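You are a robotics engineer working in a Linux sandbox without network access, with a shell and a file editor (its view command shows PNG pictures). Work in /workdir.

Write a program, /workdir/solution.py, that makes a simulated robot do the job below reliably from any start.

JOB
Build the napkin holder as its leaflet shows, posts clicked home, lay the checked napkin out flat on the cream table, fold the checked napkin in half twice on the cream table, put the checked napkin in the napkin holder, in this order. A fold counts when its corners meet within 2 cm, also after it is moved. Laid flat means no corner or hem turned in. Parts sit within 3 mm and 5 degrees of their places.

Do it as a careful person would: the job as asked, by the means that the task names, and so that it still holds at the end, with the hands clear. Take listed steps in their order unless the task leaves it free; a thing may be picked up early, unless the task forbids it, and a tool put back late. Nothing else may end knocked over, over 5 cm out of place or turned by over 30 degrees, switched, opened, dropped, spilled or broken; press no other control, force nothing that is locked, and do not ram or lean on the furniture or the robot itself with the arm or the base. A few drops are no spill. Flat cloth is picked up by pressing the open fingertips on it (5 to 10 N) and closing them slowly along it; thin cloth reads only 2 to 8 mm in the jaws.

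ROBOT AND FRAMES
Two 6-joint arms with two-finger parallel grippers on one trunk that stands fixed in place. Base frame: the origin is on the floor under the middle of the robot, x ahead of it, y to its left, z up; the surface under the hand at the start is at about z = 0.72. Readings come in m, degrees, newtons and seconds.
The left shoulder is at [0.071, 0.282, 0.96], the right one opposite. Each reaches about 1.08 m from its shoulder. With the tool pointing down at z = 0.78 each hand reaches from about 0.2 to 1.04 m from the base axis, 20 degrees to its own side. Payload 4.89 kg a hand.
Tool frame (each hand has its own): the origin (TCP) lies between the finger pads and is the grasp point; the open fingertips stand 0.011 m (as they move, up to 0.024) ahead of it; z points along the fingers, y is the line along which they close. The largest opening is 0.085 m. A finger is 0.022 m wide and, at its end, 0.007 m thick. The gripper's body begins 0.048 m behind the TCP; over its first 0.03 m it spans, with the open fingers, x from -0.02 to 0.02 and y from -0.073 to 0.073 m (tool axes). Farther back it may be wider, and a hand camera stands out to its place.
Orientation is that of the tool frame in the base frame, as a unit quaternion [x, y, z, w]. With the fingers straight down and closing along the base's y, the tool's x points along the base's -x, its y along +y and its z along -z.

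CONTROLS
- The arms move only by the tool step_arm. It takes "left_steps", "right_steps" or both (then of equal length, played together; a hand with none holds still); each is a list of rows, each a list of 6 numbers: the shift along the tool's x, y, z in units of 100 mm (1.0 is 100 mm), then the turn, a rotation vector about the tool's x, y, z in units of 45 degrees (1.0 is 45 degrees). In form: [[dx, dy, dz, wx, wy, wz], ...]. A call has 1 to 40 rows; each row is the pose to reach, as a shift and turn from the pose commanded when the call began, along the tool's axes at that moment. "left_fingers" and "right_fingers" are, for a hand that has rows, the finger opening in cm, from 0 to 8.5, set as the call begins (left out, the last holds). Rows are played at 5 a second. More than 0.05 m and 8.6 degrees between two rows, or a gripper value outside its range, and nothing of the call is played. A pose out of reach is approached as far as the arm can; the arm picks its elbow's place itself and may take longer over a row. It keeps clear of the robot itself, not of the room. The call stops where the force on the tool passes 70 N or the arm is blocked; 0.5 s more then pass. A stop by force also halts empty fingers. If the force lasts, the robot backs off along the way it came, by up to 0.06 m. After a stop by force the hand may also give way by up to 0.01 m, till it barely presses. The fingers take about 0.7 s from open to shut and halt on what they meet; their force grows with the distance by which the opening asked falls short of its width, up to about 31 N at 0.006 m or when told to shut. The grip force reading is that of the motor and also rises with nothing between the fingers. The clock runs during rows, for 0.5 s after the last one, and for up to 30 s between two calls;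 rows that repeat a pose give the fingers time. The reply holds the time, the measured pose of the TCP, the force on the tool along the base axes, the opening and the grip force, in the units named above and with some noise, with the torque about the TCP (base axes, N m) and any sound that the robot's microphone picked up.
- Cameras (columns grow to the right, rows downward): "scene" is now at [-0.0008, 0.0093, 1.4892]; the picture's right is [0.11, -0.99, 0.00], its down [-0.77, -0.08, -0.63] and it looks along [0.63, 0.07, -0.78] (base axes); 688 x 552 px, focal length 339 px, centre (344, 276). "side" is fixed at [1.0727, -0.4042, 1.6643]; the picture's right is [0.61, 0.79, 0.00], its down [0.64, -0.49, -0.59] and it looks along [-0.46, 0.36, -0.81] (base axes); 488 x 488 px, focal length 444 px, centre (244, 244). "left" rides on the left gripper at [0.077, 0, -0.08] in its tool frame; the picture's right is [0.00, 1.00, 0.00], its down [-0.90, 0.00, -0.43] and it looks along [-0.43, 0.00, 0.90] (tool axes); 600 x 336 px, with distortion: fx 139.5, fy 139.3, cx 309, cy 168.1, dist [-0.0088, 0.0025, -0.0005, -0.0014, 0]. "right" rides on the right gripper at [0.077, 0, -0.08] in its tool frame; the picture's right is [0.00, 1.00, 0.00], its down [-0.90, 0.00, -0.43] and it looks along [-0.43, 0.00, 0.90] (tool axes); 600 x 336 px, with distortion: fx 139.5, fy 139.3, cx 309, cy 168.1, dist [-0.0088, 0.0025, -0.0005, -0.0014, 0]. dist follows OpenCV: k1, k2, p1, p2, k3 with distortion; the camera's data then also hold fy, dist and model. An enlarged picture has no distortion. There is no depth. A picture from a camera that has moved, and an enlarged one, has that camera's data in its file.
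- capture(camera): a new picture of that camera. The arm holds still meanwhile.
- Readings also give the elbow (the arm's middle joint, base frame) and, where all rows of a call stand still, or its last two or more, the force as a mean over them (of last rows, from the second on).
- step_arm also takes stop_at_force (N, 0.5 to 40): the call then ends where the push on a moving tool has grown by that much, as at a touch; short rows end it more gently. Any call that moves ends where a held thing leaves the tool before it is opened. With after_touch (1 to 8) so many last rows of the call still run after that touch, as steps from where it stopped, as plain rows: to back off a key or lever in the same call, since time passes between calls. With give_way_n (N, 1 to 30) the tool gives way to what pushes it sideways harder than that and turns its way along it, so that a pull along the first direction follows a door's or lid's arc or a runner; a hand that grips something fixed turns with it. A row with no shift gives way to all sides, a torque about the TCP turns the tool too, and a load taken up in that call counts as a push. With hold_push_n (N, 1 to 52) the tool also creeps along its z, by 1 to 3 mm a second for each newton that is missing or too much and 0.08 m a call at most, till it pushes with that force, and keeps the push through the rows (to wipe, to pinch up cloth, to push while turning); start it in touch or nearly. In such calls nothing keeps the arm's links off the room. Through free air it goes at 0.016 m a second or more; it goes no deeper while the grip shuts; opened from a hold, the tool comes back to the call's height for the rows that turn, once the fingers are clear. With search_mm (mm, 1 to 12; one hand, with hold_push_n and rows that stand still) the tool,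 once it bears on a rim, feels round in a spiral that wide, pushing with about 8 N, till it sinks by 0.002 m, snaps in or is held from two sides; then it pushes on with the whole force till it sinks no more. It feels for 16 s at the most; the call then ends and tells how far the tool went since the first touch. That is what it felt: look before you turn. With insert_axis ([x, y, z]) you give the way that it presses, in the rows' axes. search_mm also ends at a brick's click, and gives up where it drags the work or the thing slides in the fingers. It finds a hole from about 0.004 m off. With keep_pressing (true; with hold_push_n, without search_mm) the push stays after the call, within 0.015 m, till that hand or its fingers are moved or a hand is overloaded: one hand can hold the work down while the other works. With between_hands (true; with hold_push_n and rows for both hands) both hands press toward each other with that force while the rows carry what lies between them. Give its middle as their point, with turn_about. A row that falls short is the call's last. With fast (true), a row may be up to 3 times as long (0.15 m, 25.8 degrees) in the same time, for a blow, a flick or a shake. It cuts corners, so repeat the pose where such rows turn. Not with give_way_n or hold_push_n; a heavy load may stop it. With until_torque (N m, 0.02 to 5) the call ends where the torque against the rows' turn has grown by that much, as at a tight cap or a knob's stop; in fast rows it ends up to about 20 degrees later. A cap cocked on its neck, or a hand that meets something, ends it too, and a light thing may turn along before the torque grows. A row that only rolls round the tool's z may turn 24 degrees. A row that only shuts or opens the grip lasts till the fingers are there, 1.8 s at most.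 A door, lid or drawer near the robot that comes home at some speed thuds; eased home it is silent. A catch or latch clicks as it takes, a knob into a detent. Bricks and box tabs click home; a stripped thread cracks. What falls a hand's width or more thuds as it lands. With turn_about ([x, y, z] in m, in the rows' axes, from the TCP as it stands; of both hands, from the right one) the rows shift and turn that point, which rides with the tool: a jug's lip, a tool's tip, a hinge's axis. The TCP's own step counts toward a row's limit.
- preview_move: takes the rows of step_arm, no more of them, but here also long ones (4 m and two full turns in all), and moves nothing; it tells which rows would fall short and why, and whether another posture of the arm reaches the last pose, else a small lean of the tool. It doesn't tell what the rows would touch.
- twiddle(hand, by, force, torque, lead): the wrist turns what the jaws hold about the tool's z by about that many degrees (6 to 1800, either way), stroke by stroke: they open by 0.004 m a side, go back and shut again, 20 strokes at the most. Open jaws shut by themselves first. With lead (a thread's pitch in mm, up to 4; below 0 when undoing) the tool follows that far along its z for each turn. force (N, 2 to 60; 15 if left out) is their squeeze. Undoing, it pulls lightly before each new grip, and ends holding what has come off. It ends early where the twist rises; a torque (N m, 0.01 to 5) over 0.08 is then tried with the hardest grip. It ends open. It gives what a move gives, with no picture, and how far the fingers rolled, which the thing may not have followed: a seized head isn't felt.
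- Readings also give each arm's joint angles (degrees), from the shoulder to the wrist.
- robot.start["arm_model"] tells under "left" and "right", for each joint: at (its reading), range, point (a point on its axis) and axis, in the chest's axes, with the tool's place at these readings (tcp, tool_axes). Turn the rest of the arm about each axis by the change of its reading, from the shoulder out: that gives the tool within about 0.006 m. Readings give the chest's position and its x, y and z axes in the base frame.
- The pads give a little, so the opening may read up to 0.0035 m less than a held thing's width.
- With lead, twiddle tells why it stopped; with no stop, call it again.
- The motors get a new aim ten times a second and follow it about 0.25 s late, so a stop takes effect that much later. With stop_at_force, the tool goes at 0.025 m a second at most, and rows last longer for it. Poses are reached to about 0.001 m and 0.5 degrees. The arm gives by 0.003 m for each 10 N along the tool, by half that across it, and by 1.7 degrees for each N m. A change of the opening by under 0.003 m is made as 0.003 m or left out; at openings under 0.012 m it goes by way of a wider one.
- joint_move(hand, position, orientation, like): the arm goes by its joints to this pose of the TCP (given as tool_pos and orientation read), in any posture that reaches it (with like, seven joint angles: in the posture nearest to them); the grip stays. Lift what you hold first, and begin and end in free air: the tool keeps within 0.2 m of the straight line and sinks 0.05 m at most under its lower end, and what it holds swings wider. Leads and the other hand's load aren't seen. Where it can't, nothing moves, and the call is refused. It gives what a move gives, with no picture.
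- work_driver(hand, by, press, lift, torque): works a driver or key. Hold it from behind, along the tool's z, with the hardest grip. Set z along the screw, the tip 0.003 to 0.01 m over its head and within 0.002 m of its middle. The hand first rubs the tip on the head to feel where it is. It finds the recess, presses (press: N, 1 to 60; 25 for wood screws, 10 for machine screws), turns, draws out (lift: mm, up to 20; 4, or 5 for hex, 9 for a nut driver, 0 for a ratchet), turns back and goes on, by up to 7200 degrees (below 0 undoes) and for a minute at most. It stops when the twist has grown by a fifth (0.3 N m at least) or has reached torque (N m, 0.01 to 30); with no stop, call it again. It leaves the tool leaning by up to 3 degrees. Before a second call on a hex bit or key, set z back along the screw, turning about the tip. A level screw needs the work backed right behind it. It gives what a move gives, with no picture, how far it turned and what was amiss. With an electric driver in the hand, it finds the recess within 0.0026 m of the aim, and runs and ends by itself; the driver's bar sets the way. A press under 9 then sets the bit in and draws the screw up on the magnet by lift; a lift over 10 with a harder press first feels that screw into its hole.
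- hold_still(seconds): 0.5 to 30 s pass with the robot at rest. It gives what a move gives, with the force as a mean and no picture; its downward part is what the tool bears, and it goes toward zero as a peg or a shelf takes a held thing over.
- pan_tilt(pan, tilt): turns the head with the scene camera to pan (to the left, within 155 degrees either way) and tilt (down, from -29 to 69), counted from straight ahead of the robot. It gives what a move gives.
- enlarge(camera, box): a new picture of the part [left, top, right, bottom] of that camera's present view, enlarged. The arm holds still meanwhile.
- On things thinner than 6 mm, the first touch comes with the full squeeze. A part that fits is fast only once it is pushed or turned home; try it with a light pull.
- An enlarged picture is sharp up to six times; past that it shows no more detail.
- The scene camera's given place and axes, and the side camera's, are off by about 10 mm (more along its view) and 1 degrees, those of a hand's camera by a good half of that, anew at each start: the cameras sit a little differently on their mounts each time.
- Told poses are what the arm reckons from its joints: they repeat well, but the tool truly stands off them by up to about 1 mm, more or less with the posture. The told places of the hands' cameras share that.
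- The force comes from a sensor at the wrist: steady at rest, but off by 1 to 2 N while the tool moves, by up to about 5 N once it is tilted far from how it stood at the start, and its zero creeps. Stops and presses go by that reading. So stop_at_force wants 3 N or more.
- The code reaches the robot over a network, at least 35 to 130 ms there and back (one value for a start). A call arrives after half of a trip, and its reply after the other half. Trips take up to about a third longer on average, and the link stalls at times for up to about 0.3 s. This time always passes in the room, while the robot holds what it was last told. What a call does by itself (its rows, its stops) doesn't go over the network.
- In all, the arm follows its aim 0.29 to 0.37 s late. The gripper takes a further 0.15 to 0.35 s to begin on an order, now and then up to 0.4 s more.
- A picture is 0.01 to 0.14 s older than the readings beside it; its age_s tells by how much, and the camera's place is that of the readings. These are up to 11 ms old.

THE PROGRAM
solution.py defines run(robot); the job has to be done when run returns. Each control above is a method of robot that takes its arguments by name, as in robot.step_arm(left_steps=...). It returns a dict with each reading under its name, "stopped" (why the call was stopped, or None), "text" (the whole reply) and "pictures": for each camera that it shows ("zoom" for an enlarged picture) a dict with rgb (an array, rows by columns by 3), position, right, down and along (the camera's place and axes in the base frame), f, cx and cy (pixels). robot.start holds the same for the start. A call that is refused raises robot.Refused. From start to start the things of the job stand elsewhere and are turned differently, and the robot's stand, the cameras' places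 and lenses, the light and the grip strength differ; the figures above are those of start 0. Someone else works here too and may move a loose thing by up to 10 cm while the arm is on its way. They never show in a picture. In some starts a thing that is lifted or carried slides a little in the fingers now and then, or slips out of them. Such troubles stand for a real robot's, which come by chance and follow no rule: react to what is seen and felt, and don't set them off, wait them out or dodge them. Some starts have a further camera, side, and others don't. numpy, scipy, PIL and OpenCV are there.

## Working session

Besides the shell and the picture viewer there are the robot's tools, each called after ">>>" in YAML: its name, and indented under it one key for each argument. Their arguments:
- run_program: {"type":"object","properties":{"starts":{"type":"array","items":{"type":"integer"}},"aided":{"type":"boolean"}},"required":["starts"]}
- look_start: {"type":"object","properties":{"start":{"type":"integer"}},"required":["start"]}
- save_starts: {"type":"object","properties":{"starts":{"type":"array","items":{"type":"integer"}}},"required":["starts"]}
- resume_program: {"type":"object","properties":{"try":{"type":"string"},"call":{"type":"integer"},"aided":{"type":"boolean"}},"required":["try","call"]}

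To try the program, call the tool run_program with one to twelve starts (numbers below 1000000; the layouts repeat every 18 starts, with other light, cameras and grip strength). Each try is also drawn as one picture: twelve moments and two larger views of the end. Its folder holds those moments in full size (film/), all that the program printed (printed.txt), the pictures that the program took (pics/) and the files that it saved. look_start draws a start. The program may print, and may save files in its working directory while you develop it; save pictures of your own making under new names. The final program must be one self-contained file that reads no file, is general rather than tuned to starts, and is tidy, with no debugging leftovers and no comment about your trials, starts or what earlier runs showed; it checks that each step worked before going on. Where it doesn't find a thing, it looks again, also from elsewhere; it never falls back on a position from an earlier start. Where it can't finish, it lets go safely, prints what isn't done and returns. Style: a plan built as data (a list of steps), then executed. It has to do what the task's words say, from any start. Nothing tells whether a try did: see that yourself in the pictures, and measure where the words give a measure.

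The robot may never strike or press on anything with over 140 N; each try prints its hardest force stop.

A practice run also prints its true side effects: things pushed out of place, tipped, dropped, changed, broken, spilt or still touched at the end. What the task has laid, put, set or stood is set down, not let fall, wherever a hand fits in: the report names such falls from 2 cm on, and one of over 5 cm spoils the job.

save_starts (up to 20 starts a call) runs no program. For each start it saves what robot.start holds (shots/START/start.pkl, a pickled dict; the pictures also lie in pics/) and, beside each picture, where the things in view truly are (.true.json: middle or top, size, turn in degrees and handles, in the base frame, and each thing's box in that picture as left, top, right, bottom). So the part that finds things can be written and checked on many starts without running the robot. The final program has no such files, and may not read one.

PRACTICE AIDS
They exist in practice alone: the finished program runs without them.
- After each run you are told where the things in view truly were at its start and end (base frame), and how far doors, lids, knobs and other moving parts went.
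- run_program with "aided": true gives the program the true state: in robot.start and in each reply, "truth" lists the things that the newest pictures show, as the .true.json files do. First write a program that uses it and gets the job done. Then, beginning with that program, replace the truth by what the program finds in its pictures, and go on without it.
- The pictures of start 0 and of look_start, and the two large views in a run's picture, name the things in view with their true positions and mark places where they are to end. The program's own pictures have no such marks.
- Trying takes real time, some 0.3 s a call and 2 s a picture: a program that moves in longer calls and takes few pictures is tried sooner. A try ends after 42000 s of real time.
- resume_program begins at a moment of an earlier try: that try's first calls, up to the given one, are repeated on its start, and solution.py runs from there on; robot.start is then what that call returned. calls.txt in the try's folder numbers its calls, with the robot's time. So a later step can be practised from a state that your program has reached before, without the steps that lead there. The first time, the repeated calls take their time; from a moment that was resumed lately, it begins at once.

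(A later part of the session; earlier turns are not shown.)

>>> run_program:
  starts: [180,181,182,183,184,185,186,187,188,189,190,191]

```text
start 180: the program ran to its end; ended at 3812 s after 1645 calls; force stops 0; side effects: none; picture: runs/093_start180/film.png
truly, at the start (base frame, m): oak slat middle [0.523, 0.045, 0.736], turned -90.0 degrees; oak slat middle [0.489, 0.169, 0.736], turned 90.0 degrees; oak slat middle [0.637, -0.116, 0.736], turned 5.0 degrees; oak slat middle [0.701, -0.163, 0.736], turned 0.0 degrees; grooved post middle [0.59, -0.237, 0.735], turned -113.0 degrees; grooved post middle [0.461, -0.015, 0.735], turned 156.0 degrees; grooved post middle [0.803, -0.245, 0.735], turned -52.0 degrees; grooved post middle [0.522, -0.323, 0.735], turned 99.0 degrees; checked napkin middle [0.646, 0.419, 0.742], its own corners [[0.589, 0.449, 0.721], [0.632, 0.322, 0.725], [0.679, 0.314, 0.747], [0.668, 0.551, 0.721]], 24% lying open; cream table top [0.785, -0.27, 0.72], turned -90.0 degrees; napkin holder top [0.671, 0.046, 0.732], turned 89.0 degrees; napkin holder middle [0.671, 0.046, 0.73], turned 89.0 degrees
truly, at the end (base frame, m): oak slat middle [0.643, -0.105, 0.76], turned -3.0 degrees; oak slat middle [0.634, -0.325, 0.76], turned 177.0 degrees; oak slat middle [0.53, -0.21, 0.76], turned -93.0 degrees; oak slat middle [0.749, -0.22, 0.76], turned 87.0 degrees; grooved post middle [0.524, -0.32, 0.756], turned -2.0 degrees; grooved post middle [0.744, -0.33, 0.756], turned -93.0 degrees; grooved post middle [0.754, -0.11, 0.756], turned -93.0 degrees; grooved post middle [0.534, -0.1, 0.756], turned 178.0 degrees; checked napkin middle [0.638, -0.212, 0.737], its own corners [[0.571, -0.127, 0.739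], [0.561, -0.135, 0.74], [0.562, -0.132, 0.743], [0.569, -0.141, 0.752]], 25% lying open; cream table top [0.785, -0.27, 0.72], turned -90.0 degrees; napkin holder top [0.639, -0.215, 0.732], turned 87.0 degrees; brass hinge middle [0.572, 0.86, 0.769], turned -90.0 degrees; brass hinge middle [0.572, 0.94, 0.769], turned -90.0 degrees
truly, parts that move: left front window handle turns from 0 (shut) to 90 (open) degrees: 0 at the start, 0 to 0 on the way, 0 at the end
46 s, find the base and its parts: done
90 s, click the far left post home: done
141 s, click the far right post home: done
197 s, click the near left post home: done
250 s, click the near right post home: done
311 s, slide the left slat in: done
369 s, slide the right slat in: done
432 s, slide the near slat in: done
493 s, slide the far slat in: done
526 s, find room for the napkin: done
572 s, slide the holder aside: done
754 s, spreading the napkin: the fingers did not catch the cloth as they should
985 s, lay the napkin out flat: done
1063 s, fold the napkin in half: done
1103 s, bring the holder near: done
1154 s, fold the napkin in half again: done
1155 s, check that its corners meet: the napkin's corners may lie 27 mm apart
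1203 s, slide the holder aside: done
1592 s, spreading the napkin: the fingers did not catch the cloth as they should
1634 s, spreading the napkin: the fingers did not catch the cloth as they should
1678 s, spreading the napkin: the fingers did not catch the cloth as they should
1718 s, spreading the napkin: the fingers did not catch the cloth as they should
2958 s, lay the napkin out flat: done
3036 s, fold the napkin in half: done
3073 s, bring the holder near: done
3107 s, fold the napkin in half again: done
3108 s, check that its corners meet: done
3133 s, put the napkin in the holder: done
3147 s, check that its corners still meet: the napkin's corners may lie 39 mm apart
3188 s, slide the holder aside: done
3590 s, lay the napkin out flat: done
3664 s, fold the napkin in half: done
3703 s, bring the holder near: done
3766 s, fold the napkin in half again: done
3767 s, check that its corners meet: done
3792 s, put the napkin in the holder: done
3806 s, check that its corners still meet: done
3812 s, take the hands away: done
Done.

start 181: the program ran to its end; ended at 6258 s after 2673 calls; force stops 0; side effects: none; picture: runs/093_start181/film.png
truly, at the start (base frame, m): oak slat middle [0.624, 0.128, 0.736], turned -92.0 degrees; oak slat middle [0.575, 0.074, 0.736], turned 81.0 degrees; oak slat middle [0.854, -0.114, 0.736], turned -4.0 degrees; oak slat middle [0.815, -0.181, 0.736], turned 6.0 degrees; grooved post middle [0.653, -0.322, 0.735], turned -180.0 degrees; grooved post middle [0.756, -0.276, 0.735], turned 151.0 degrees; grooved post middle [0.658, -0.221, 0.735], turned -149.0 degrees; grooved post middle [0.637, -0.134, 0.735], turned 92.0 degrees; checked napkin middle [0.812, 0.461, 0.741], its own corners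 [[0.74, 0.455, 0.721], [0.833, 0.373, 0.721], [0.902, 0.505, 0.745], [0.774, 0.589, 0.722]], 23% lying open; cream table top [0.885, -0.27, 0.72], turned -90.0 degrees; napkin holder top [0.79, 0.045, 0.732], turned -90.0 degrees; napkin holder middle [0.79, 0.045, 0.73], turned -90.0 degrees
truly, at the end (base frame, m): oak slat middle [0.652, -0.122, 0.76], turned 178.0 degrees; oak slat middle [0.643, -0.342, 0.76], turned 178.0 degrees; oak slat middle [0.538, -0.228, 0.76], turned -92.0 degrees; oak slat middle [0.757, -0.237, 0.76], turned -92.0 degrees; grooved post middle [0.542, -0.117, 0.756], turned 177.0 degrees; grooved post middle [0.533, -0.337, 0.756], turned 87.0 degrees; grooved post middle [0.753, -0.346, 0.756], turned -92.0 degrees; grooved post middle [0.762, -0.127, 0.756], turned 177.0 degrees; checked napkin middle [0.715, 0.028, 0.724], its own corners [[0.631, -0.04, 0.728], [0.641, -0.051, 0.722], [0.643, -0.062, 0.721], [0.637, -0.041, 0.739]], 26% lying open; cream table top [0.885, -0.27, 0.72], turned -90.0 degrees; napkin holder top [0.648, -0.232, 0.732], turned -92.0 degrees
meet: the napkin's corners may lie 23 mm apart
1395 s, slide the holder aside: done
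1692 s, lay the napkin out flat: done
1763 s, fold the napkin in half: done
1802 s, bring the holder near: done
1852 s, fold the napkin in half again: done
1853 s, check that its corners meet: done
1880 s, put the napkin in the holder: done
1891 s, check that its corners still meet: the napkin's corners may lie 29 mm apart
1934 s, slide the holder aside: done
2598 s, lay the napkin out flat: done
2680 s, fold the napkin in half: done
2719 s, bring the holder near: done
2767 s, fold the napkin in half again: done
2768 s, check that its corners meet: the napkin's corners may lie 40 mm apart
2817 s, slide the holder aside: done
2846 s, spreading the napkin: the fingers did not catch the cloth as they should
2879 s, spreading the napkin: the fingers did not catch the cloth as they should
2912 s, spreading the napkin: the fingers did not catch the cloth as they should
2944 s, spreading the napkin: the fingers did not catch the cloth as they should
3000 s, spreading the napkin: the cloth has slipped from the fingers
3708 s, lay the napkin out flat: done
3787 s, fold the napkin in half: done
3826 s, bring the holder near: done
3877 s, fold the napkin in half again: done
3878 s, check that its corners meet: the napkin's corners may lie 27 mm apart
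3926 s, slide the holder aside: done
4554 s, lay the napkin out flat: done
4638 s, fold the napkin in half: done
4669 s, bring the holder near: done
4715 s, fold the napkin in half again: done
4716 s, check that its corners meet: the napkin's corners may lie 30 mm apart
4762 s, slide the holder aside: done
5316 s, lay the napkin out flat: done
5404 s, fold the napkin in half: done
5438 s, bring the holder near: done
5501 s, fold the napkin in half again: done
5502 s, check that its corners meet: done
5530 s, put the napkin in the holder: done
5545 s, check that its corners still meet: the napkin's corners may lie 23 mm apart
5583 s, slide the holder aside: done
6076 s, lay the napkin out flat: done
6158 s, fold the napkin in half: done
6198 s, bring the holder near: done
6244 s, fold the napkin in half again: done
6245 s, check that its corners meet: the napkin's corners may lie 22 mm apart
Not done: slide the holder aside; lay the napkin out flat; fold the napkin in half; bring the holder near; fold the napkin in half again; check that its corners meet; put the napkin in the holder; check that its corners still meet; take the hands away

start 182: the program ran to its end; ended at 5548 s after 2397 calls; force stops 0; side effects: none; picture: runs/093_start182/film.png
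truly, at the start (base frame, m): oak slat middle [0.673, 0.055, 0.736], turned -97.0 degrees; oak slat middle [0.618, -0.005, 0.736], turned -94.0 degrees; oak slat middle [0.863, -0.12, 0.736], turned 0.0 degrees; oak slat middle [0.962, -0.248, 0.736], turned 127.0 degrees; grooved post middle [0.741, -0.319, 0.735], turned 112.0 degrees; grooved post middle [0.656, -0.28, 0.735], turned -30.0 degrees; grooved post middle [0.768, -0.171, 0.735], turned 94.0 degrees; grooved post middle [0.853, -0.263, 0.735], turned 158.0 degrees; checked napkin middle [0.893, 0.466, 0.739], its own corners [[0.841, 0.461, 0.738], [0.896, 0.364, 0.723], [0.904, 0.504, 0.756], [0.843, 0.587, 0.721]], 22% lying open; cream table top [0.935, -0.27, 0.72], turned -90.0 degrees; napkin holder top [0.84, 0.045, 0.732], turned -90.0 degrees; napkin holder middle [0.84, 0.045, 0.73], turned -90.0 degrees
truly, at the end (base frame, m): oak slat middle [0.696, -0.172, 0.76], turned 2.0 degrees; oak slat middle [0.701, -0.393, 0.76], turned 2.0 degrees; oak slat middle [0.589, -0.285, 0.76], turned -88.0 degrees; oak slat middle [0.808, -0.279, 0.76], turned -88.0 degrees; grooved post middle [0.592, -0.395, 0.756], turned 92.0 degrees; grooved post middle [0.586, -0.175, 0.756], turned -178.0 degrees; grooved post middle [0.806, -0.169, 0.756], turned -179.0 degrees; grooved post middle [0.812, -0.389, 0.756], turned -178.0 degrees; checked napkin middle [0.697, -0.287, 0.737], its own corners [[0.621, -0.366, 0.736], [0.623, -0.356, 0.735], [0.617, -0.372, 0.738], [0.62, -0.36, 0.747]], 25% lying open; cream table top [0.935, -0.27, 0.72], turned -90.0 degrees; napkin holder top [0.699, -0.282, 0.732], turned -88.0 degrees
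eet: done
1179 s, put the napkin in the holder: done
1186 s, check that its corners still meet: the napkin does not lie neatly in the holder
1225 s, slide the holder aside: done
1418 s, spreading the napkin: the fingers did not catch the cloth as they should
2246 s, lay the napkin out flat: done
2323 s, fold the napkin in half: done
2387 s, bring the holder near: done
2561 s, fold the napkin in half again: the fingers do not catch all the layers
2604 s, slide the holder aside: done
2639 s, spreading the napkin: the fingers did not catch the cloth as they should
2677 s, spreading the napkin: the fingers did not catch the cloth as they should
2717 s, spreading the napkin: the fingers did not catch the cloth as they should
2766 s, spreading the napkin: the fingers did not catch the cloth as they should
3121 s, spreading the napkin: the fingers did not catch the cloth as they should
3166 s, spreading the napkin: the fingers did not catch the cloth as they should
3212 s, spreading the napkin: the fingers did not catch the cloth as they should
3624 s, lay the napkin out flat: done
3706 s, fold the napkin in half: done
3744 s, bring the holder near: done
3803 s, fold the napkin in half again: done
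3804 s, check that its corners meet: done
3828 s, put the napkin in the holder: done
3840 s, check that its corners still meet: the napkin's corners may lie 53 mm apart
3881 s, slide the holder aside: done
4069 s, spreading the napkin: the fingers did not catch the cloth as they should
4110 s, spreading the napkin: the fingers did not catch the cloth as they should
4156 s, spreading the napkin: the fingers did not catch the cloth as they should
4200 s, spreading the napkin: the fingers did not catch the cloth as they should
4348 s, lay the napkin out flat: done
4435 s, fold the napkin in half: done
4474 s, bring the holder near: done
4571 s, fold the napkin in half again: done
4572 s, check that its corners meet: done
4597 s, put the napkin in the holder: done
4610 s, check that its corners still meet: the napkin's corners may lie 20 mm apart
4651 s, slide the holder aside: done
4862 s, spreading the napkin: the cloth has slipped from the fingers
5345 s, lay the napkin out flat: done
5419 s, fold the napkin in half: done
5453 s, bring the holder near: done
5502 s, fold the napkin in half again: done
5504 s, check that its corners meet: done
5531 s, put the napkin in the holder: done
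5542 s, check that its corners still meet: done
5548 s, take the hands away: done
Done.

start 183: the program ran to its end; ended at 1151 s after 538 calls; force stops 0; side effects: none; picture: runs/093_start183/film.png
truly, at the start (base frame, m): oak slat middle [0.52, 0.038, 0.736], turned -88.0 degrees; oak slat middle [0.467, -0.04, 0.736], turned -101.0 degrees; oak slat middle [0.723, -0.295, 0.736], turned -153.0 degrees; oak slat middle [0.69, -0.176, 0.736], turned -1.0 degrees; grooved post middle [0.613, -0.126, 0.735], turned -56.0 degrees; grooved post middle [0.585, -0.239, 0.735], turned 72.0 degrees; grooved post middle [0.498, -0.293, 0.735], turned -146.0 degrees; grooved post middle [0.499, -0.213, 0.735], turned 42.0 degrees; checked napkin middle [0.726, 0.487, 0.744], its own corners [[0.68, 0.533, 0.721], [0.73, 0.402, 0.727], [0.808, 0.537, 0.731], [0.717, 0.624, 0.721]], 21% lying open; cream table top [0.785, -0.27, 0.72], turned -90.0 degrees; napkin holder top [0.69, 0.045, 0.732], turned -90.0 degrees; napkin holder middle [0.69, 0.045, 0.73], turned -90.0 degrees; napkin holder leaflet middle [0.936, -0.062, 0.853], turned -89.0 degrees
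truly, at the end (base frame, m): oak slat middle [0.585, -0.155, 0.76], turned -180.0 degrees; oak slat middle [0.585, -0.376, 0.76], turned 0.0 degrees; oak slat middle [0.475, -0.266, 0.76], turned 90.0 degrees; oak slat middle [0.695, -0.264, 0.76], turned 91.0 degrees; grooved post middle [0.476, -0.376, 0.756], turned 0.0 degrees; grooved post middle [0.475, -0.156, 0.756], turned -180.0 degrees; grooved post middle [0.696, -0.375, 0.756], turned -179.0 degrees; grooved post middle [0.695, -0.155, 0.756], turned -179.0 degrees; checked napkin middle [0.584, -0.271, 0.736], its own corners [[0.501, -0.351, 0.737], [0.507, -0.351, 0.736], [0.512, -0.353, 0.733], [0.511, -0.35, 0.747]], 25% lying open; cream table top [0.785, -0.27, 0.72], turned -90.0 degrees; napkin holder top [0.585, -0.265, 0.732], turned -90.0 degrees; brass hinge middle [0.572, 0.86, 0.769], turned -90.0 degrees; brass hinge middle [0.572, 0.94, 0.769], turned -90.0 degrees
46 s, find the base and its parts: done
109 s, click the far left post home: done
154 s, click the far right post home: done
211 s, click the near left post home: done
254 s, click the near right post home: done
325 s, slide the left slat in: done
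345 s, slide the right slat in: the part has slipped in or out of the fingers
411 s, slide the right slat in: done
472 s, slide the near slat in: done
540 s, slide the far slat in: done
563 s, find room for the napkin: done
608 s, slide the holder aside: done
923 s, lay the napkin out flat: done
1000 s, fold the napkin in half: done
1068 s, bring the holder near: done
1103 s, fold the napkin in half again: done
1104 s, check that its corners meet: done
1133 s, put the napkin in the holder: done
1145 s, check that its corners still meet: done
1151 s, take the hands away: done
Done.

start 184: the program ran to its end; ended at 924 s after 491 calls; force stops 0; side effects: none; picture: runs/093_start184/film.png
truly, at the start (base frame, m): oak slat middle [0.427, -0.317, 0.736], turned -87.0 degrees; oak slat middle [0.388, -0.315, 0.736], turned -93.0 degrees; oak slat middle [0.605, -0.526, 0.736], turned 5.0 degrees; oak slat middle [0.613, -0.565, 0.736], turned 0.0 degrees; grooved post middle [0.5, -0.647, 0.735], turned 38.0 degrees; grooved post middle [0.418, -0.613, 0.735], turned -121.0 degrees; grooved post middle [0.614, -0.704, 0.735], turned 95.0 degrees; grooved post middle [0.608, -0.634, 0.735], turned 73.0 degrees; checked napkin middle [0.578, 0.047, 0.739], its own corners [[0.524, 0.048, 0.728], [0.571, -0.053, 0.723], [0.582, 0.127, 0.744], [0.543, 0.164, 0.721]], 19% lying open; cream table top [0.685, -0.67, 0.72], turned -90.0 degrees; napkin holder top [0.59, -0.355, 0.732], turned -90.0 degrees; napkin holder middle [0.59, -0.355, 0.73], turned -90.0 degrees
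truly, at the end (base frame, m): oak slat middle [0.588, -0.15, 0.76], turned -1.0 degrees; oak slat middle [0.584, -0.371, 0.76], turned -1.0 degrees; oak slat middle [0.477, -0.259, 0.76], turned -91.0 degrees; oak slat middle [0.696, -0.264, 0.76], turned 89.0 degrees; grooved post middle [0.699, -0.153, 0.756], turned 179.0 degrees; grooved post middle [0.474, -0.368, 0.756], turned -92.0 degrees; grooved post middle [0.694, -0.373, 0.756], turned 178.0 degrees; grooved post middle [0.479, -0.148, 0.756], turned -1.0 degrees; checked napkin middle [0.582, -0.258, 0.735], its own corners [[0.5, -0.183, 0.733], [0.511, -0.173, 0.733], [0.502, -0.176, 0.735], [0.5, -0.18, 0.733]], 26% lying open; cream table top [0.685, -0.67, 0.72], turned -90.0 degrees; napkin holder top [0.586, -0.261, 0.732], turned -91.0 degrees; brass hinge middle [0.472, 0.54, 0.769], turned -90.0 degrees; locking peg middle [0.528, 0.54, 0.751], turned -90.0 degrees; shutter rail middle [0.625, 0.54, 0.816], turned -90.0 degrees
52 s, find the base and its parts: done
94 s, click the far left post home: done
125 s, click the far right post home: done
165 s, click the near left post home: done
215 s, click the near right post home: done
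260 s, slide the left slat in: done
304 s, slide the right slat in: done
349 s, slide the near slat in: done
394 s, slide the far slat in: done
408 s, find room for the napkin: done
443 s, slide the holder aside: done
721 s, lay the napkin out flat: done
792 s, fold the napkin in half: done
826 s, bring the holder near: done
876 s, fold the napkin in half again: done
877 s, check that its corners meet: done
904 s, put the napkin in the holder: done
918 s, check that its corners still meet: done
924 s, take the hands away: done
Done.

start 185: the program ran to its end; ended at 1527 s after 731 calls; force stops 0; side effects: none; picture: runs/093_start185/film.png
truly, at the start (base frame, m): oak slat middle [0.565, 0.049, 0.736], turned 100.0 degrees; oak slat middle [0.513, 0.091, 0.736], turned 92.0 degrees; oak slat middle [0.76, -0.168, 0.736], turned -1.0 degrees; oak slat middle [0.741, -0.333, 0.736], turned 24.0 degrees; grooved post middle [0.692, -0.234, 0.735], turned -124.0 degrees; grooved post middle [0.82, -0.245, 0.735], turned -137.0 degrees; grooved post middle [0.587, -0.37, 0.735], turned 37.0 degrees; grooved post middle [0.621, -0.243, 0.735], turned 160.0 degrees; checked napkin middle [0.696, 0.369, 0.741], its own corners [[0.641, 0.382, 0.738], [0.722, 0.276, 0.722], [0.649, 0.332, 0.761], [0.615, 0.483, 0.721]], 19% lying open; cream table top [0.835, -0.32, 0.72], turned -90.0 degrees; napkin holder top [0.74, -0.005, 0.732], turned -90.0 degrees; napkin holder middle [0.74, -0.005, 0.73], turned -90.0 degrees; napkin holder leaflet middle [1.038, -0.296, 0.853], turned -85.0 degrees
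truly, at the end (base frame, m): oak slat middle [0.607, -0.124, 0.76], turned 179.0 degrees; oak slat middle [0.603, -0.345, 0.76], turned 179.0 degrees; oak slat middle [0.494, -0.233, 0.76], turned -91.0 degrees; oak slat middle [0.714, -0.235, 0.76], turned 89.0 degrees; grooved post middle [0.496, -0.123, 0.756], turned 179.0 degrees; grooved post middle [0.493, -0.343, 0.756], turned 89.0 degrees; grooved post middle [0.716, -0.126, 0.756], turned 179.0 degrees; grooved post middle [0.713, -0.346, 0.756], turned 179.0 degrees; checked napkin middle [0.6, -0.227, 0.735], its own corners [[0.532, -0.142, 0.733], [0.523, -0.145, 0.737], [0.527, -0.145, 0.738], [0.523, -0.157, 0.748]], 26% lying open; cream table top [0.835, -0.32, 0.72], turned -90.0 degrees; napkin holder top [0.605, -0.235, 0.732], turned -91.0 degrees; brass hinge middle [0.622, 0.81, 0.769], turned -90.0 degrees
46 s, find the base and its parts: done
96 s, click the far left post home: done
135 s, click the far right post home: done
163 s, click the near left post home: done
195 s, click the near right post home: done
247 s, slide the left slat in: done
304 s, slide the right slat in: done
350 s, slide the near slat in: done
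405 s, slide the far slat in: done
430 s, find room for the napkin: done
474 s, slide the holder aside: done
1301 s, lay the napkin out flat: done
1380 s, fold the napkin in half: done
1449 s, bring the holder near: done
1482 s, fold the napkin in half again: done
1484 s, check that its corners meet: done
1509 s, put the napkin in the holder: done
1522 s, check that its corners still meet: done
1527 s, take the hands away: done
Done.

start 186: the program ran to its end; ended at 714 s after 481 calls; force stops 0; side effects: none; picture: runs/093_start186/film.png
truly, at the start (base frame, m): oak slat middle [0.463, -0.109, 0.736], turned -85.0 degrees; oak slat middle [0.417, -0.185, 0.736], turned -86.0 degrees; oak slat middle [0.662, -0.269, 0.736], turned 4.0 degrees; oak slat middle [0.663, -0.315, 0.736], turned 0.0 degrees; grooved post middle [0.491, -0.285, 0.735], turned -89.0 degrees; grooved post middle [0.452, -0.356, 0.735], turned 29.0 degrees; grooved post middle [0.591, -0.437, 0.735], turned -60.0 degrees; grooved post middle [0.675, -0.445, 0.735], turned -15.0 degrees; checked napkin middle [0.677, 0.295, 0.739], its own corners [[0.61, 0.307, 0.721], [0.7, 0.212, 0.721], [0.733, 0.374, 0.738], [0.628, 0.419, 0.721]], 23% lying open; cream table top [0.735, -0.42, 0.72], turned -90.0 degrees; napkin holder top [0.64, -0.105, 0.732], turned -90.0 degrees; napkin holder leaflet middle [0.904, -0.429, 0.853], turned -84.0 degrees; napkin holder middle [0.64, -0.105, 0.73], turned -90.0 degrees
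truly, at the end (base frame, m): oak slat middle [0.639, 0.006, 0.76], turned 0.0 degrees; oak slat middle [0.639, -0.215, 0.76], turned 0.0 degrees; oak slat middle [0.528, -0.11, 0.773], turned -90.0 degrees; oak slat middle [0.663, -0.315, 0.736], turned 0.0 degrees; grooved post middle [0.529, -0.215, 0.756], turned 0.0 degrees; grooved post middle [0.529, 0.005, 0.756], turned -180.0 degrees; grooved post middle [0.749, -0.215, 0.756], turned -179.0 degrees; grooved post middle [0.749, 0.005, 0.756], turned -180.0 degrees; checked napkin middle [0.677, 0.295, 0.739], its own corners [[0.61, 0.307, 0.721], [0.7, 0.212, 0.721], [0.733, 0.374, 0.738], [0.628, 0.419, 0.721]], 23% lying open; cream table top [0.735, -0.42, 0.72], turned -90.0 degrees; napkin holder top [0.639, -0.105, 0.732], turned -90.0 degrees; brass hinge middle [0.522, 0.71, 0.769], turned -90.0 degrees; brass hinge middle [0.522, 0.79, 0.769], turned -90.0 degrees; fittings block middle [0.55, 0.75, 0.74], turned -90.0 degrees; locking peg middle [0.578, 0.71, 0.751], turned -90.0 degrees; locking peg middle [0.578, 0.79, 0.751], turned -90.0 degrees
50 s, find the base and its parts: done
81 s, click the far left post home: done
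115 s, click the far right post home: done
151 s, click the near left post home: done
192 s, click the near right post home: done
237 s, slide the left slat in: done
282 s, slide the right slat in: done
357 s, slide the near slat in: the part is not in its seat
434 s, slide the near slat in: the part is not in its seat
512 s, slide the near slat in: the part is not in its seat
590 s, slide the near slat in: the part is not in its seat
668 s, slide the near slat in: the part is not in its seat
702 s, slide the near slat in: the part does not go in
Not done: slide the near slat in; slide the far slat in; find room for the napkin; slide the holder aside; lay the napkin out flat; fold the napkin in half; bring the holder near; fold the napkin in half again; check that its corners meet; put the napkin in the holder; check that its corners still meet; take the hands away

start 187: the program ran to its end; ended at 6300 s after 2789 calls; force stops 0; side effects: none; picture: runs/093_start187/film.png
truly, at the start (base frame, m): oak slat middle [0.28, -0.111, 0.736], turned -94.0 degrees; oak slat middle [0.234, -0.118, 0.736], turned 96.0 degrees; oak slat middle [0.431, -0.274, 0.736], turned -1.0 degrees; oak slat middle [0.463, -0.315, 0.736], turned 0.0 degrees; grooved post middle [0.349, -0.465, 0.735], turned 113.0 degrees; grooved post middle [0.281, -0.339, 0.735], turned -110.0 degrees; grooved post middle [0.453, -0.394, 0.735], turned -45.0 degrees; grooved post middle [0.252, -0.271, 0.735], turned 173.0 degrees; checked napkin middle [0.447, 0.315, 0.741], its own corners [[0.399, 0.328, 0.722], [0.473, 0.229, 0.721], [0.461, 0.373, 0.746], [0.404, 0.431, 0.722]], 21% lying open; cream table top [0.535, -0.42, 0.72], turned -90.0 degrees; napkin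 holder top [0.44, -0.105, 0.732], turned -90.0 degrees; napkin holder leaflet middle [0.684, -0.355, 0.853], turned -91.0 degrees; napkin holder middle [0.44, -0.105, 0.73], turned -90.0 degrees
truly, at the end (base frame, m): oak slat middle [0.415, -0.163, 0.76], turned 179.0 degrees; oak slat middle [0.304, -0.271, 0.76], turned -91.0 degrees; oak slat middle [0.411, -0.384, 0.76], turned -1.0 degrees; oak slat middle [0.523, -0.275, 0.76], turned 89.0 degrees; grooved post middle [0.522, -0.385, 0.756], turned 179.0 degrees; grooved post middle [0.305, -0.162, 0.756], turned -1.0 degrees; grooved post middle [0.525, -0.165, 0.756], turned 178.0 degrees; grooved post middle [0.302, -0.382, 0.756], turned 88.0 degrees; checked napkin middle [0.53, 0.14, 0.723], its own corners [[0.366, -0.015, 0.721], [0.395, 0.291, 0.721], [0.636, 0.274, 0.725], [0.671, -0.013, 0.735]], 88% lying open; cream table top [0.535, -0.42, 0.72], turned -90.0 degrees; napkin holder top [0.413, -0.273, 0.732], turned -91.0 degrees; shutter rail middle [0.475, 0.71, 0.816], turned -90.0 degrees; brass hinge middle [0.322, 0.79, 0.769], turned -90.0 degrees; fittings block middle [0.35, 0.75, 0.74], turned -90.0 degrees; child t-shirt middle [0.457, -0.85, 0.742], its own corners (two of the hem, then the upper outer ends) [[0.407, -0.873, 0.723], [0.461, -0.844, 0.722], [0.49, -0.912, 0.721], [0.413, -0.735, 0.722]], the middle of its top edge [0.502, -0.815, 0.722], 22% lying open; rail block middle [0.475, 0.75, 0.733], turned -90.0 degrees
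48 s, find the base and its parts: done
95 s, click the far left post home: done
140 s, click the far right post home: done
201 s, click the near left post home: done
256 s, click the near right post home: done
308 s, slide the left slat in: done
350 s, slide the right slat in: done
398 s, slide the near slat in: done
444 s, slide the far slat in: done
457 s, find room for the napkin: done
495 s, slide the holder aside: done
1528 s, spreading the napkin: the cloth has slipped from the fingers
2518 s, spreading the napkin: the cloth has slipped from the fingers
2690 s, spreading the napkin: the hands cannot turn the napkin
2788 s, spreading the napkin: the hands cannot turn the napkin
2949 s, lay the napkin out flat: the napkin does not come flat
3485 s, spreading the napkin: the fingers did not catch the cloth as they should
3528 s, spreading the napkin: the fingers did not catch the cloth as they should
3572 s, spreading the napkin: the fingers did not catch the cloth as they should
3614 s, spreading the napkin: the fingers did not catch the cloth as they should
3659 s, spreading the napkin: the fingers did not catch the cloth as they should
3703 s, spreading the napkin: the fingers did not catch the cloth as they should
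3747 s, spreading the napkin: the fingers did not catch the cloth as they should
3788 s, spreading the napkin: the fingers did not catch the cloth as they should
5009 s, lay the napkin out flat: the napkin does not come flat
6292 s, lay the napkin out flat: the napkin does not come flat
Not done: lay the napkin out flat; fold the napkin in half; bring the holder near; fold the napkin in half again; check that its corners meet; put the napkin in the holder; check that its corners still meet; take the hands away

start 188: the program ran to its end; ended at 6242 s after 2703 calls; force stops 0; side effects: none; picture: runs/093_start188/film.png
truly, at the start (base frame, m): oak slat middle [0.535, -0.064, 0.736], turned -90.0 degrees; oak slat middle [0.493, -0.062, 0.736], turned -86.0 degrees; oak slat middle [0.672, -0.224, 0.736], turned 3.0 degrees; oak slat middle [0.727, -0.264, 0.736], turned -1.0 degrees; grooved post middle [0.52, -0.358, 0.735], turned 124.0 degrees; grooved post middle [0.81, -0.308, 0.735], turned -119.0 degrees; grooved post middle [0.513, -0.221, 0.735], turned 125.0 degrees; grooved post middle [0.595, -0.311, 0.735], turned 78.0 degrees; checked napkin middle [0.7, 0.368, 0.74], its own corners [[0.651, 0.406, 0.721], [0.686, 0.28, 0.721], [0.783, 0.413, 0.75], [0.718, 0.492, 0.721]], 21% lying open; cream table top [0.785, -0.37, 0.72], turned -90.0 degrees; napkin holder top [0.69, -0.055, 0.732], turned -90.0 degrees; napkin holder middle [0.69, -0.055, 0.73], turned -90.0 degrees
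truly, at the end (base frame, m): oak slat middle [0.655, -0.102, 0.76], turned 1.0 degrees; oak slat middle [0.658, -0.323, 0.76], turned 1.0 degrees; oak slat middle [0.547, -0.215, 0.76], turned -89.0 degrees; oak slat middle [0.766, -0.21, 0.76], turned 91.0 degrees; grooved post middle [0.764, -0.1, 0.756], turned -178.0 degrees; grooved post middle [0.548, -0.324, 0.756], turned 2.0 degrees; grooved post middle [0.768, -0.32, 0.756], turned 91.0 degrees; grooved post middle [0.544, -0.104, 0.756], turned -179.0 degrees; checked napkin middle [0.655, -0.206, 0.736], its own corners [[0.57, -0.13, 0.735], [0.57, -0.132, 0.735], [0.579, -0.123, 0.734], [0.58, -0.131, 0.733]], 26% lying open; cream table top [0.785, -0.37, 0.72], turned -90.0 degrees; napkin holder top [0.656, -0.212, 0.732], turned -89.0 degrees; brass hinge middle [0.572, 0.76, 0.769], turned -90.0 degrees; brass hinge middle [0.572, 0.84, 0.769], turned -90.0 degrees; locking peg middle [0.628, 0.76, 0.751], turned -90.0 degrees; fittings block middle [0.6, 0.8, 0.74], turned -90.0 degrees; locking peg middle [0.628, 0.84, 0.751], turned -90.0 degrees
hat its corners meet: done
943 s, put the napkin in the holder: done
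956 s, check that its corners still meet: the napkin's corners may lie 21 mm apart
999 s, slide the holder aside: done
1254 s, spreading the napkin: the fingers did not catch the cloth as they should
1889 s, lay the napkin out flat: done
1969 s, fold the napkin in half: done
2008 s, bring the holder near: done
2072 s, fold the napkin in half again: done
2073 s, check that its corners meet: done
2099 s, put the napkin in the holder: done
2113 s, check that its corners still meet: the napkin's corners may lie 45 mm apart
2153 s, slide the holder aside: done
2179 s, spreading the napkin: the fingers did not catch the cloth as they should
2402 s, spreading the napkin: the fingers did not catch the cloth as they should
3168 s, lay the napkin out flat: done
3259 s, fold the napkin in half: done
3298 s, bring the holder near: done
3357 s, fold the napkin in half again: done
3358 s, check that its corners meet: the napkin's corners may lie 25 mm apart
3410 s, slide the holder aside: done
3602 s, spreading the napkin: the fingers did not catch the cloth as they should
3645 s, spreading the napkin: the fingers did not catch the cloth as they should
3842 s, lay the napkin out flat: done
3921 s, fold the napkin in half: done
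3961 s, bring the holder near: done
4008 s, fold the napkin in half again: done
4009 s, check that its corners meet: the napkin's corners may lie 23 mm apart
4056 s, slide the holder aside: done
4486 s, spreading the napkin: the cloth has slipped from the fingers
5066 s, spreading the napkin: the fingers did not catch the cloth as they should
5323 s, lay the napkin out flat: done
5408 s, fold the napkin in half: done
5447 s, bring the holder near: done
5485 s, fold the napkin in half again: done
5486 s, check that its corners meet: done
5511 s, put the napkin in the holder: done
5525 s, check that its corners still meet: the napkin's corners may lie 41 mm apart
5565 s, slide the holder aside: done
5748 s, spreading the napkin: the fingers did not catch the cloth as they should
5792 s, spreading the napkin: the fingers did not catch the cloth as they should
6027 s, lay the napkin out flat: done
6108 s, fold the napkin in half: done
6146 s, bring the holder near: done
6196 s, fold the napkin in half again: done
6198 s, check that its corners meet: done
6223 s, put the napkin in the holder: done
6236 s, check that its corners still meet: done
6242 s, take the hands away: done
Done.

start 189: the program ran to its end; ended at 6119 s after 2712 calls; force stops 4, the hardest at 130 N; side effects: none; picture: runs/093_start189/film.png
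truly, at the start (base frame, m): oak slat middle [0.331, 0.16, 0.736], turned 90.0 degrees; oak slat middle [0.282, 0.166, 0.736], turned -102.0 degrees; oak slat middle [0.518, -0.016, 0.736], turned 4.0 degrees; oak slat middle [0.513, -0.129, 0.736], turned 29.0 degrees; grooved post middle [0.407, -0.273, 0.735], turned 31.0 degrees; grooved post middle [0.356, -0.192, 0.735], turned -154.0 degrees; grooved post middle [0.325, -0.008, 0.735], turned -26.0 degrees; grooved post middle [0.323, -0.083, 0.735], turned 136.0 degrees; checked napkin middle [0.484, 0.549, 0.739], its own corners [[0.437, 0.563, 0.731], [0.495, 0.455, 0.724], [0.521, 0.632, 0.739], [0.471, 0.677, 0.721]], 17% lying open; cream table top [0.585, -0.17, 0.72], turned -90.0 degrees; napkin holder top [0.49, 0.145, 0.732], turned -90.0 degrees; napkin holder leaflet middle [0.784, -0.056, 0.853], turned -81.0 degrees; napkin holder middle [0.49, 0.145, 0.73], turned -90.0 degrees
truly, at the end (base frame, m): oak slat middle [0.465, -0.191, 0.76], turned -1.0 degrees; oak slat middle [0.463, -0.411, 0.76], turned 179.0 degrees; oak slat middle [0.355, -0.3, 0.76], turned -91.0 degrees; oak slat middle [0.574, -0.302, 0.76], turned 89.0 degrees; grooved post middle [0.575, -0.193, 0.756], turned 180.0 degrees; grooved post middle [0.353, -0.41, 0.756], turned 0.0 degrees; grooved post middle [0.355, -0.19, 0.756], turned -90.0 degrees; grooved post middle [0.573, -0.413, 0.756], turned 89.0 degrees; checked napkin middle [0.482, 0.054, 0.723], its own corners [[0.606, 0.178, 0.721], [0.611, -0.104, 0.728], [0.314, -0.096, 0.724], [0.345, 0.221, 0.721]], 89% lying open; cream table top [0.585, -0.17, 0.72], turned -90.0 degrees; napkin holder top [0.464, -0.301, 0.732], turned -91.0 degrees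; brass hinge middle [0.372, 0.96, 0.769], turned -90.0 degrees; shutter rail middle [0.525, 0.96, 0.816], turned -90.0 degrees; locking peg middle [0.428, 0.96, 0.751], turned -90.0 degrees; child t-shirt middle [0.507, -0.6, 0.742], its own corners (two of the hem, then the upper outer ends) [[0.457, -0.623, 0.723], [0.511, -0.594, 0.722], [0.539, -0.662, 0.721], [0.463, -0.485, 0.722]], the middle of its top edge [0.552, -0.565, 0.722], 22% lying open; folded t-shirt middle [0.43, -0.985, 0.751], turned -89.0 degrees
truly, parts that move: left front window handle turns from 0 (shut) to 90 (open) degrees: 0 at the start, 0 to 0 on the way, 0 at the end
ngers did not catch the cloth as they should
1458 s, spreading the napkin: the fingers did not catch the cloth as they should
1714 s, lay the napkin out flat: done
1785 s, fold the napkin in half: done
1793 s, bring the holder near: done
1838 s, fold the napkin in half again: done
1840 s, check that its corners meet: done
1867 s, put the napkin in the holder: done
1880 s, check that its corners still meet: the napkin's corners may lie 17 mm apart
1890 s, slide the holder aside: done
2024 s, spreading the napkin: the fingers did not catch the cloth as they should
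2069 s, spreading the napkin: the fingers did not catch the cloth as they should
2118 s, spreading the napkin: the fingers met something hard while they shut
2163 s, spreading the napkin: the fingers did not catch the cloth as they should
2208 s, spreading the napkin: the fingers did not catch the cloth as they should
2256 s, spreading the napkin: the fingers did not catch the cloth as they should
2524 s, spreading the napkin: the fingers did not catch the cloth as they should
2567 s, spreading the napkin: the fingers did not catch the cloth as they should
2612 s, spreading the napkin: the fingers met something hard while they shut
2717 s, spreading the napkin: the fingers did not catch the cloth as they should
2918 s, spreading the napkin: the fingers did not catch the cloth as they should
2959 s, spreading the napkin: the fingers did not catch the cloth as they should
3058 s, spreading the napkin: the fingers did not catch the cloth as they should
4066 s, lay the napkin out flat: done
4134 s, fold the napkin in half: done
4143 s, bring the holder near: done
4212 s, fold the napkin in half again: done
4213 s, check that its corners meet: the napkin's corners may lie 22 mm apart
4228 s, slide the holder aside: done
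4604 s, spreading the napkin: the fingers did not catch the cloth as they should
4649 s, spreading the napkin: the fingers did not catch the cloth as they should
4846 s, spreading the napkin: the fingers did not catch the cloth as they should
5268 s, spreading the napkin: the fingers did not catch the cloth as they should
5307 s, spreading the napkin: the fingers did not catch the cloth as they should
6111 s, lay the napkin out flat: the napkin does not come flat
Not done: lay the napkin out flat; fold the napkin in half; bring the holder near; fold the napkin in half again; check that its corners meet; put the napkin in the holder; check that its corners still meet; take the hands away

start 190: the program ran to its end; ended at 3208 s after 1434 calls; force stops 0; side effects: none; picture: runs/093_start190/film.png
truly, at the start (base frame, m): oak slat middle [0.68, -0.293, 0.736], turned -88.0 degrees; oak slat middle [0.626, -0.261, 0.736], turned -96.0 degrees; oak slat middle [0.819, -0.468, 0.736], turned -6.0 degrees; oak slat middle [0.829, -0.65, 0.736], turned -43.0 degrees; grooved post middle [0.691, -0.556, 0.735], turned -12.0 degrees; grooved post middle [0.809, -0.534, 0.735], turned -86.0 degrees; grooved post middle [0.64, -0.457, 0.735], turned 176.0 degrees; grooved post middle [0.655, -0.703, 0.735], turned 157.0 degrees; checked napkin middle [0.83, 0.104, 0.741], its own corners [[0.788, 0.104, 0.735], [0.884, 0.021, 0.722], [0.775, 0.104, 0.765], [0.743, 0.212, 0.721]], 16% lying open; cream table top [0.935, -0.62, 0.72], turned -90.0 degrees; napkin holder top [0.84, -0.305, 0.732], turned -90.0 degrees
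truly, at the end (base frame, m): oak slat middle [0.703, -0.19, 0.76], turned 4.0 degrees; oak slat middle [0.716, -0.41, 0.76], turned 3.0 degrees; oak slat middle [0.599, -0.307, 0.76], turned -87.0 degrees; oak slat middle [0.819, -0.294, 0.76], turned 94.0 degrees; grooved post middle [0.606, -0.417, 0.756], turned -83.0 degrees; grooved post middle [0.812, -0.183, 0.756], turned -175.0 degrees; grooved post middle [0.592, -0.197, 0.756], turned 95.0 degrees; grooved post middle [0.826, -0.403, 0.756], turned -176.0 degrees; checked napkin middle [0.71, -0.305, 0.736], its own corners [[0.643, -0.39, 0.733], [0.648, -0.372, 0.737], [0.631, -0.392, 0.737], [0.635, -0.385, 0.736]], 26% lying open; cream table top [0.935, -0.62, 0.72], turned -90.0 degrees; napkin holder top [0.709, -0.3, 0.732], turned -86.0 degrees
51 s, find the base and its parts: done
97 s, click the far left post home: done
112 s, click the far right post home: the fingers did not shut on the part
159 s, click the far right post home: done
199 s, click the near left post home: done
237 s, click the near right post home: done
270 s, slide the left slat in: the part does not go in
330 s, slide the left slat in: done
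362 s, slide the right slat in: the part does not go in
422 s, slide the right slat in: done
468 s, slide the near slat in: done
515 s, slide the far slat in: done
532 s, find room for the napkin: done
574 s, slide the holder aside: done
1122 s, lay the napkin out flat: done
1214 s, fold the napkin in half: done
1288 s, bring the holder near: done
1324 s, fold the napkin in half again: done
1325 s, check that its corners meet: done
1352 s, put the napkin in the holder: done
1364 s, check that its corners still meet: the napkin's corners may lie 27 mm apart
1405 s, slide the holder aside: done
2105 s, lay the napkin out flat: done
2195 s, fold the napkin in half: done
2261 s, bring the holder near: done
2309 s, fold the napkin in half again: done
2310 s, check that its corners meet: the napkin's corners may lie 15 mm apart
2360 s, slide the holder aside: done
3000 s, lay the napkin out flat: done
3075 s, fold the napkin in half: done
3112 s, bring the holder near: done
3160 s, fold the napkin in half again: done
3161 s, check that its corners meet: done
3189 s, put the napkin in the holder: done
3202 s, check that its corners still meet: done
3208 s, take the hands away: done
Done.

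start 191: the program ran to its end; ended at 541 s after 321 calls; force stops 0; side effects: none; picture: runs/093_start191/film.png
truly, at the start (base frame, m): oak slat middle [0.658, -0.175, 0.736], turned -89.0 degrees; oak slat middle [0.62, -0.31, 0.736], turned -91.0 degrees; oak slat middle [0.843, -0.386, 0.736], turned 10.0 degrees; oak slat middle [0.838, -0.555, 0.736], turned -152.0 degrees; grooved post middle [0.665, -0.618, 0.735], turned -56.0 degrees; grooved post middle [0.702, -0.53, 0.735], turned 2.0 degrees; grooved post middle [0.791, -0.447, 0.744], turned -85.0 degrees; grooved post middle [0.692, -0.428, 0.735], turned 23.0 degrees; checked napkin middle [0.856, 0.144, 0.743], its own corners [[0.797, 0.176, 0.723], [0.845, 0.055, 0.723], [0.957, 0.051, 0.721], [0.863, 0.279, 0.721]], 25% lying open; cream table top [0.935, -0.52, 0.72], turned -90.0 degrees; napkin holder top [0.84, -0.205, 0.732], turned -90.0 degrees
truly, at the end (base frame, m): oak slat middle [0.841, -0.095, 0.76], turned 0.0 degrees; oak slat middle [0.839, -0.315, 0.76], turned 0.0 degrees; oak slat middle [0.814, -0.373, 0.726], turned -8.0 degrees; oak slat middle [0.838, -0.555, 0.736], turned -152.0 degrees; grooved post middle [0.95, -0.096, 0.756], turned 180.0 degrees; grooved post middle [0.949, -0.316, 0.756], turned 180.0 degrees; grooved post middle [0.73, -0.095, 0.756], turned 0.0 degrees; grooved post middle [0.729, -0.315, 0.756], turned -89.0 degrees; checked napkin middle [0.856, 0.144, 0.743], its own corners [[0.797, 0.176, 0.723], [0.845, 0.055, 0.723], [0.957, 0.051, 0.721], [0.863, 0.279, 0.721]], 25% lying open; cream table top [0.935, -0.52, 0.72], turned -90.0 degrees; napkin holder top [0.84, -0.205, 0.732], turned -90.0 degrees
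48 s, find the base and its parts: done
82 s, click the far left post home: done
121 s, click the far right post home: done
153 s, click the near left post home: done
183 s, click the near right post home: done
226 s, slide the left slat in: done
269 s, slide the right slat in: done
298 s, slide the near slat in: the part does not go in
329 s, slide the near slat in: the part has slipped in or out of the fingers
373 s, slide the near slat in: the other hand did not get hold of the slat
423 s, slide the near slat in: the other hand did not get hold of the slat
474 s, slide the near slat in: the other hand did not get hold of the slat
524 s, slide the near slat in: the other hand did not get hold of the slat
Not done: slide the near slat in; slide the far slat in; find room for the napkin; slide the holder aside; lay the napkin out flat; fold the napkin in half; bring the holder near; fold the napkin in half again; check that its corners meet; put the napkin in the holder; check that its corners still meet; take the hands away
```

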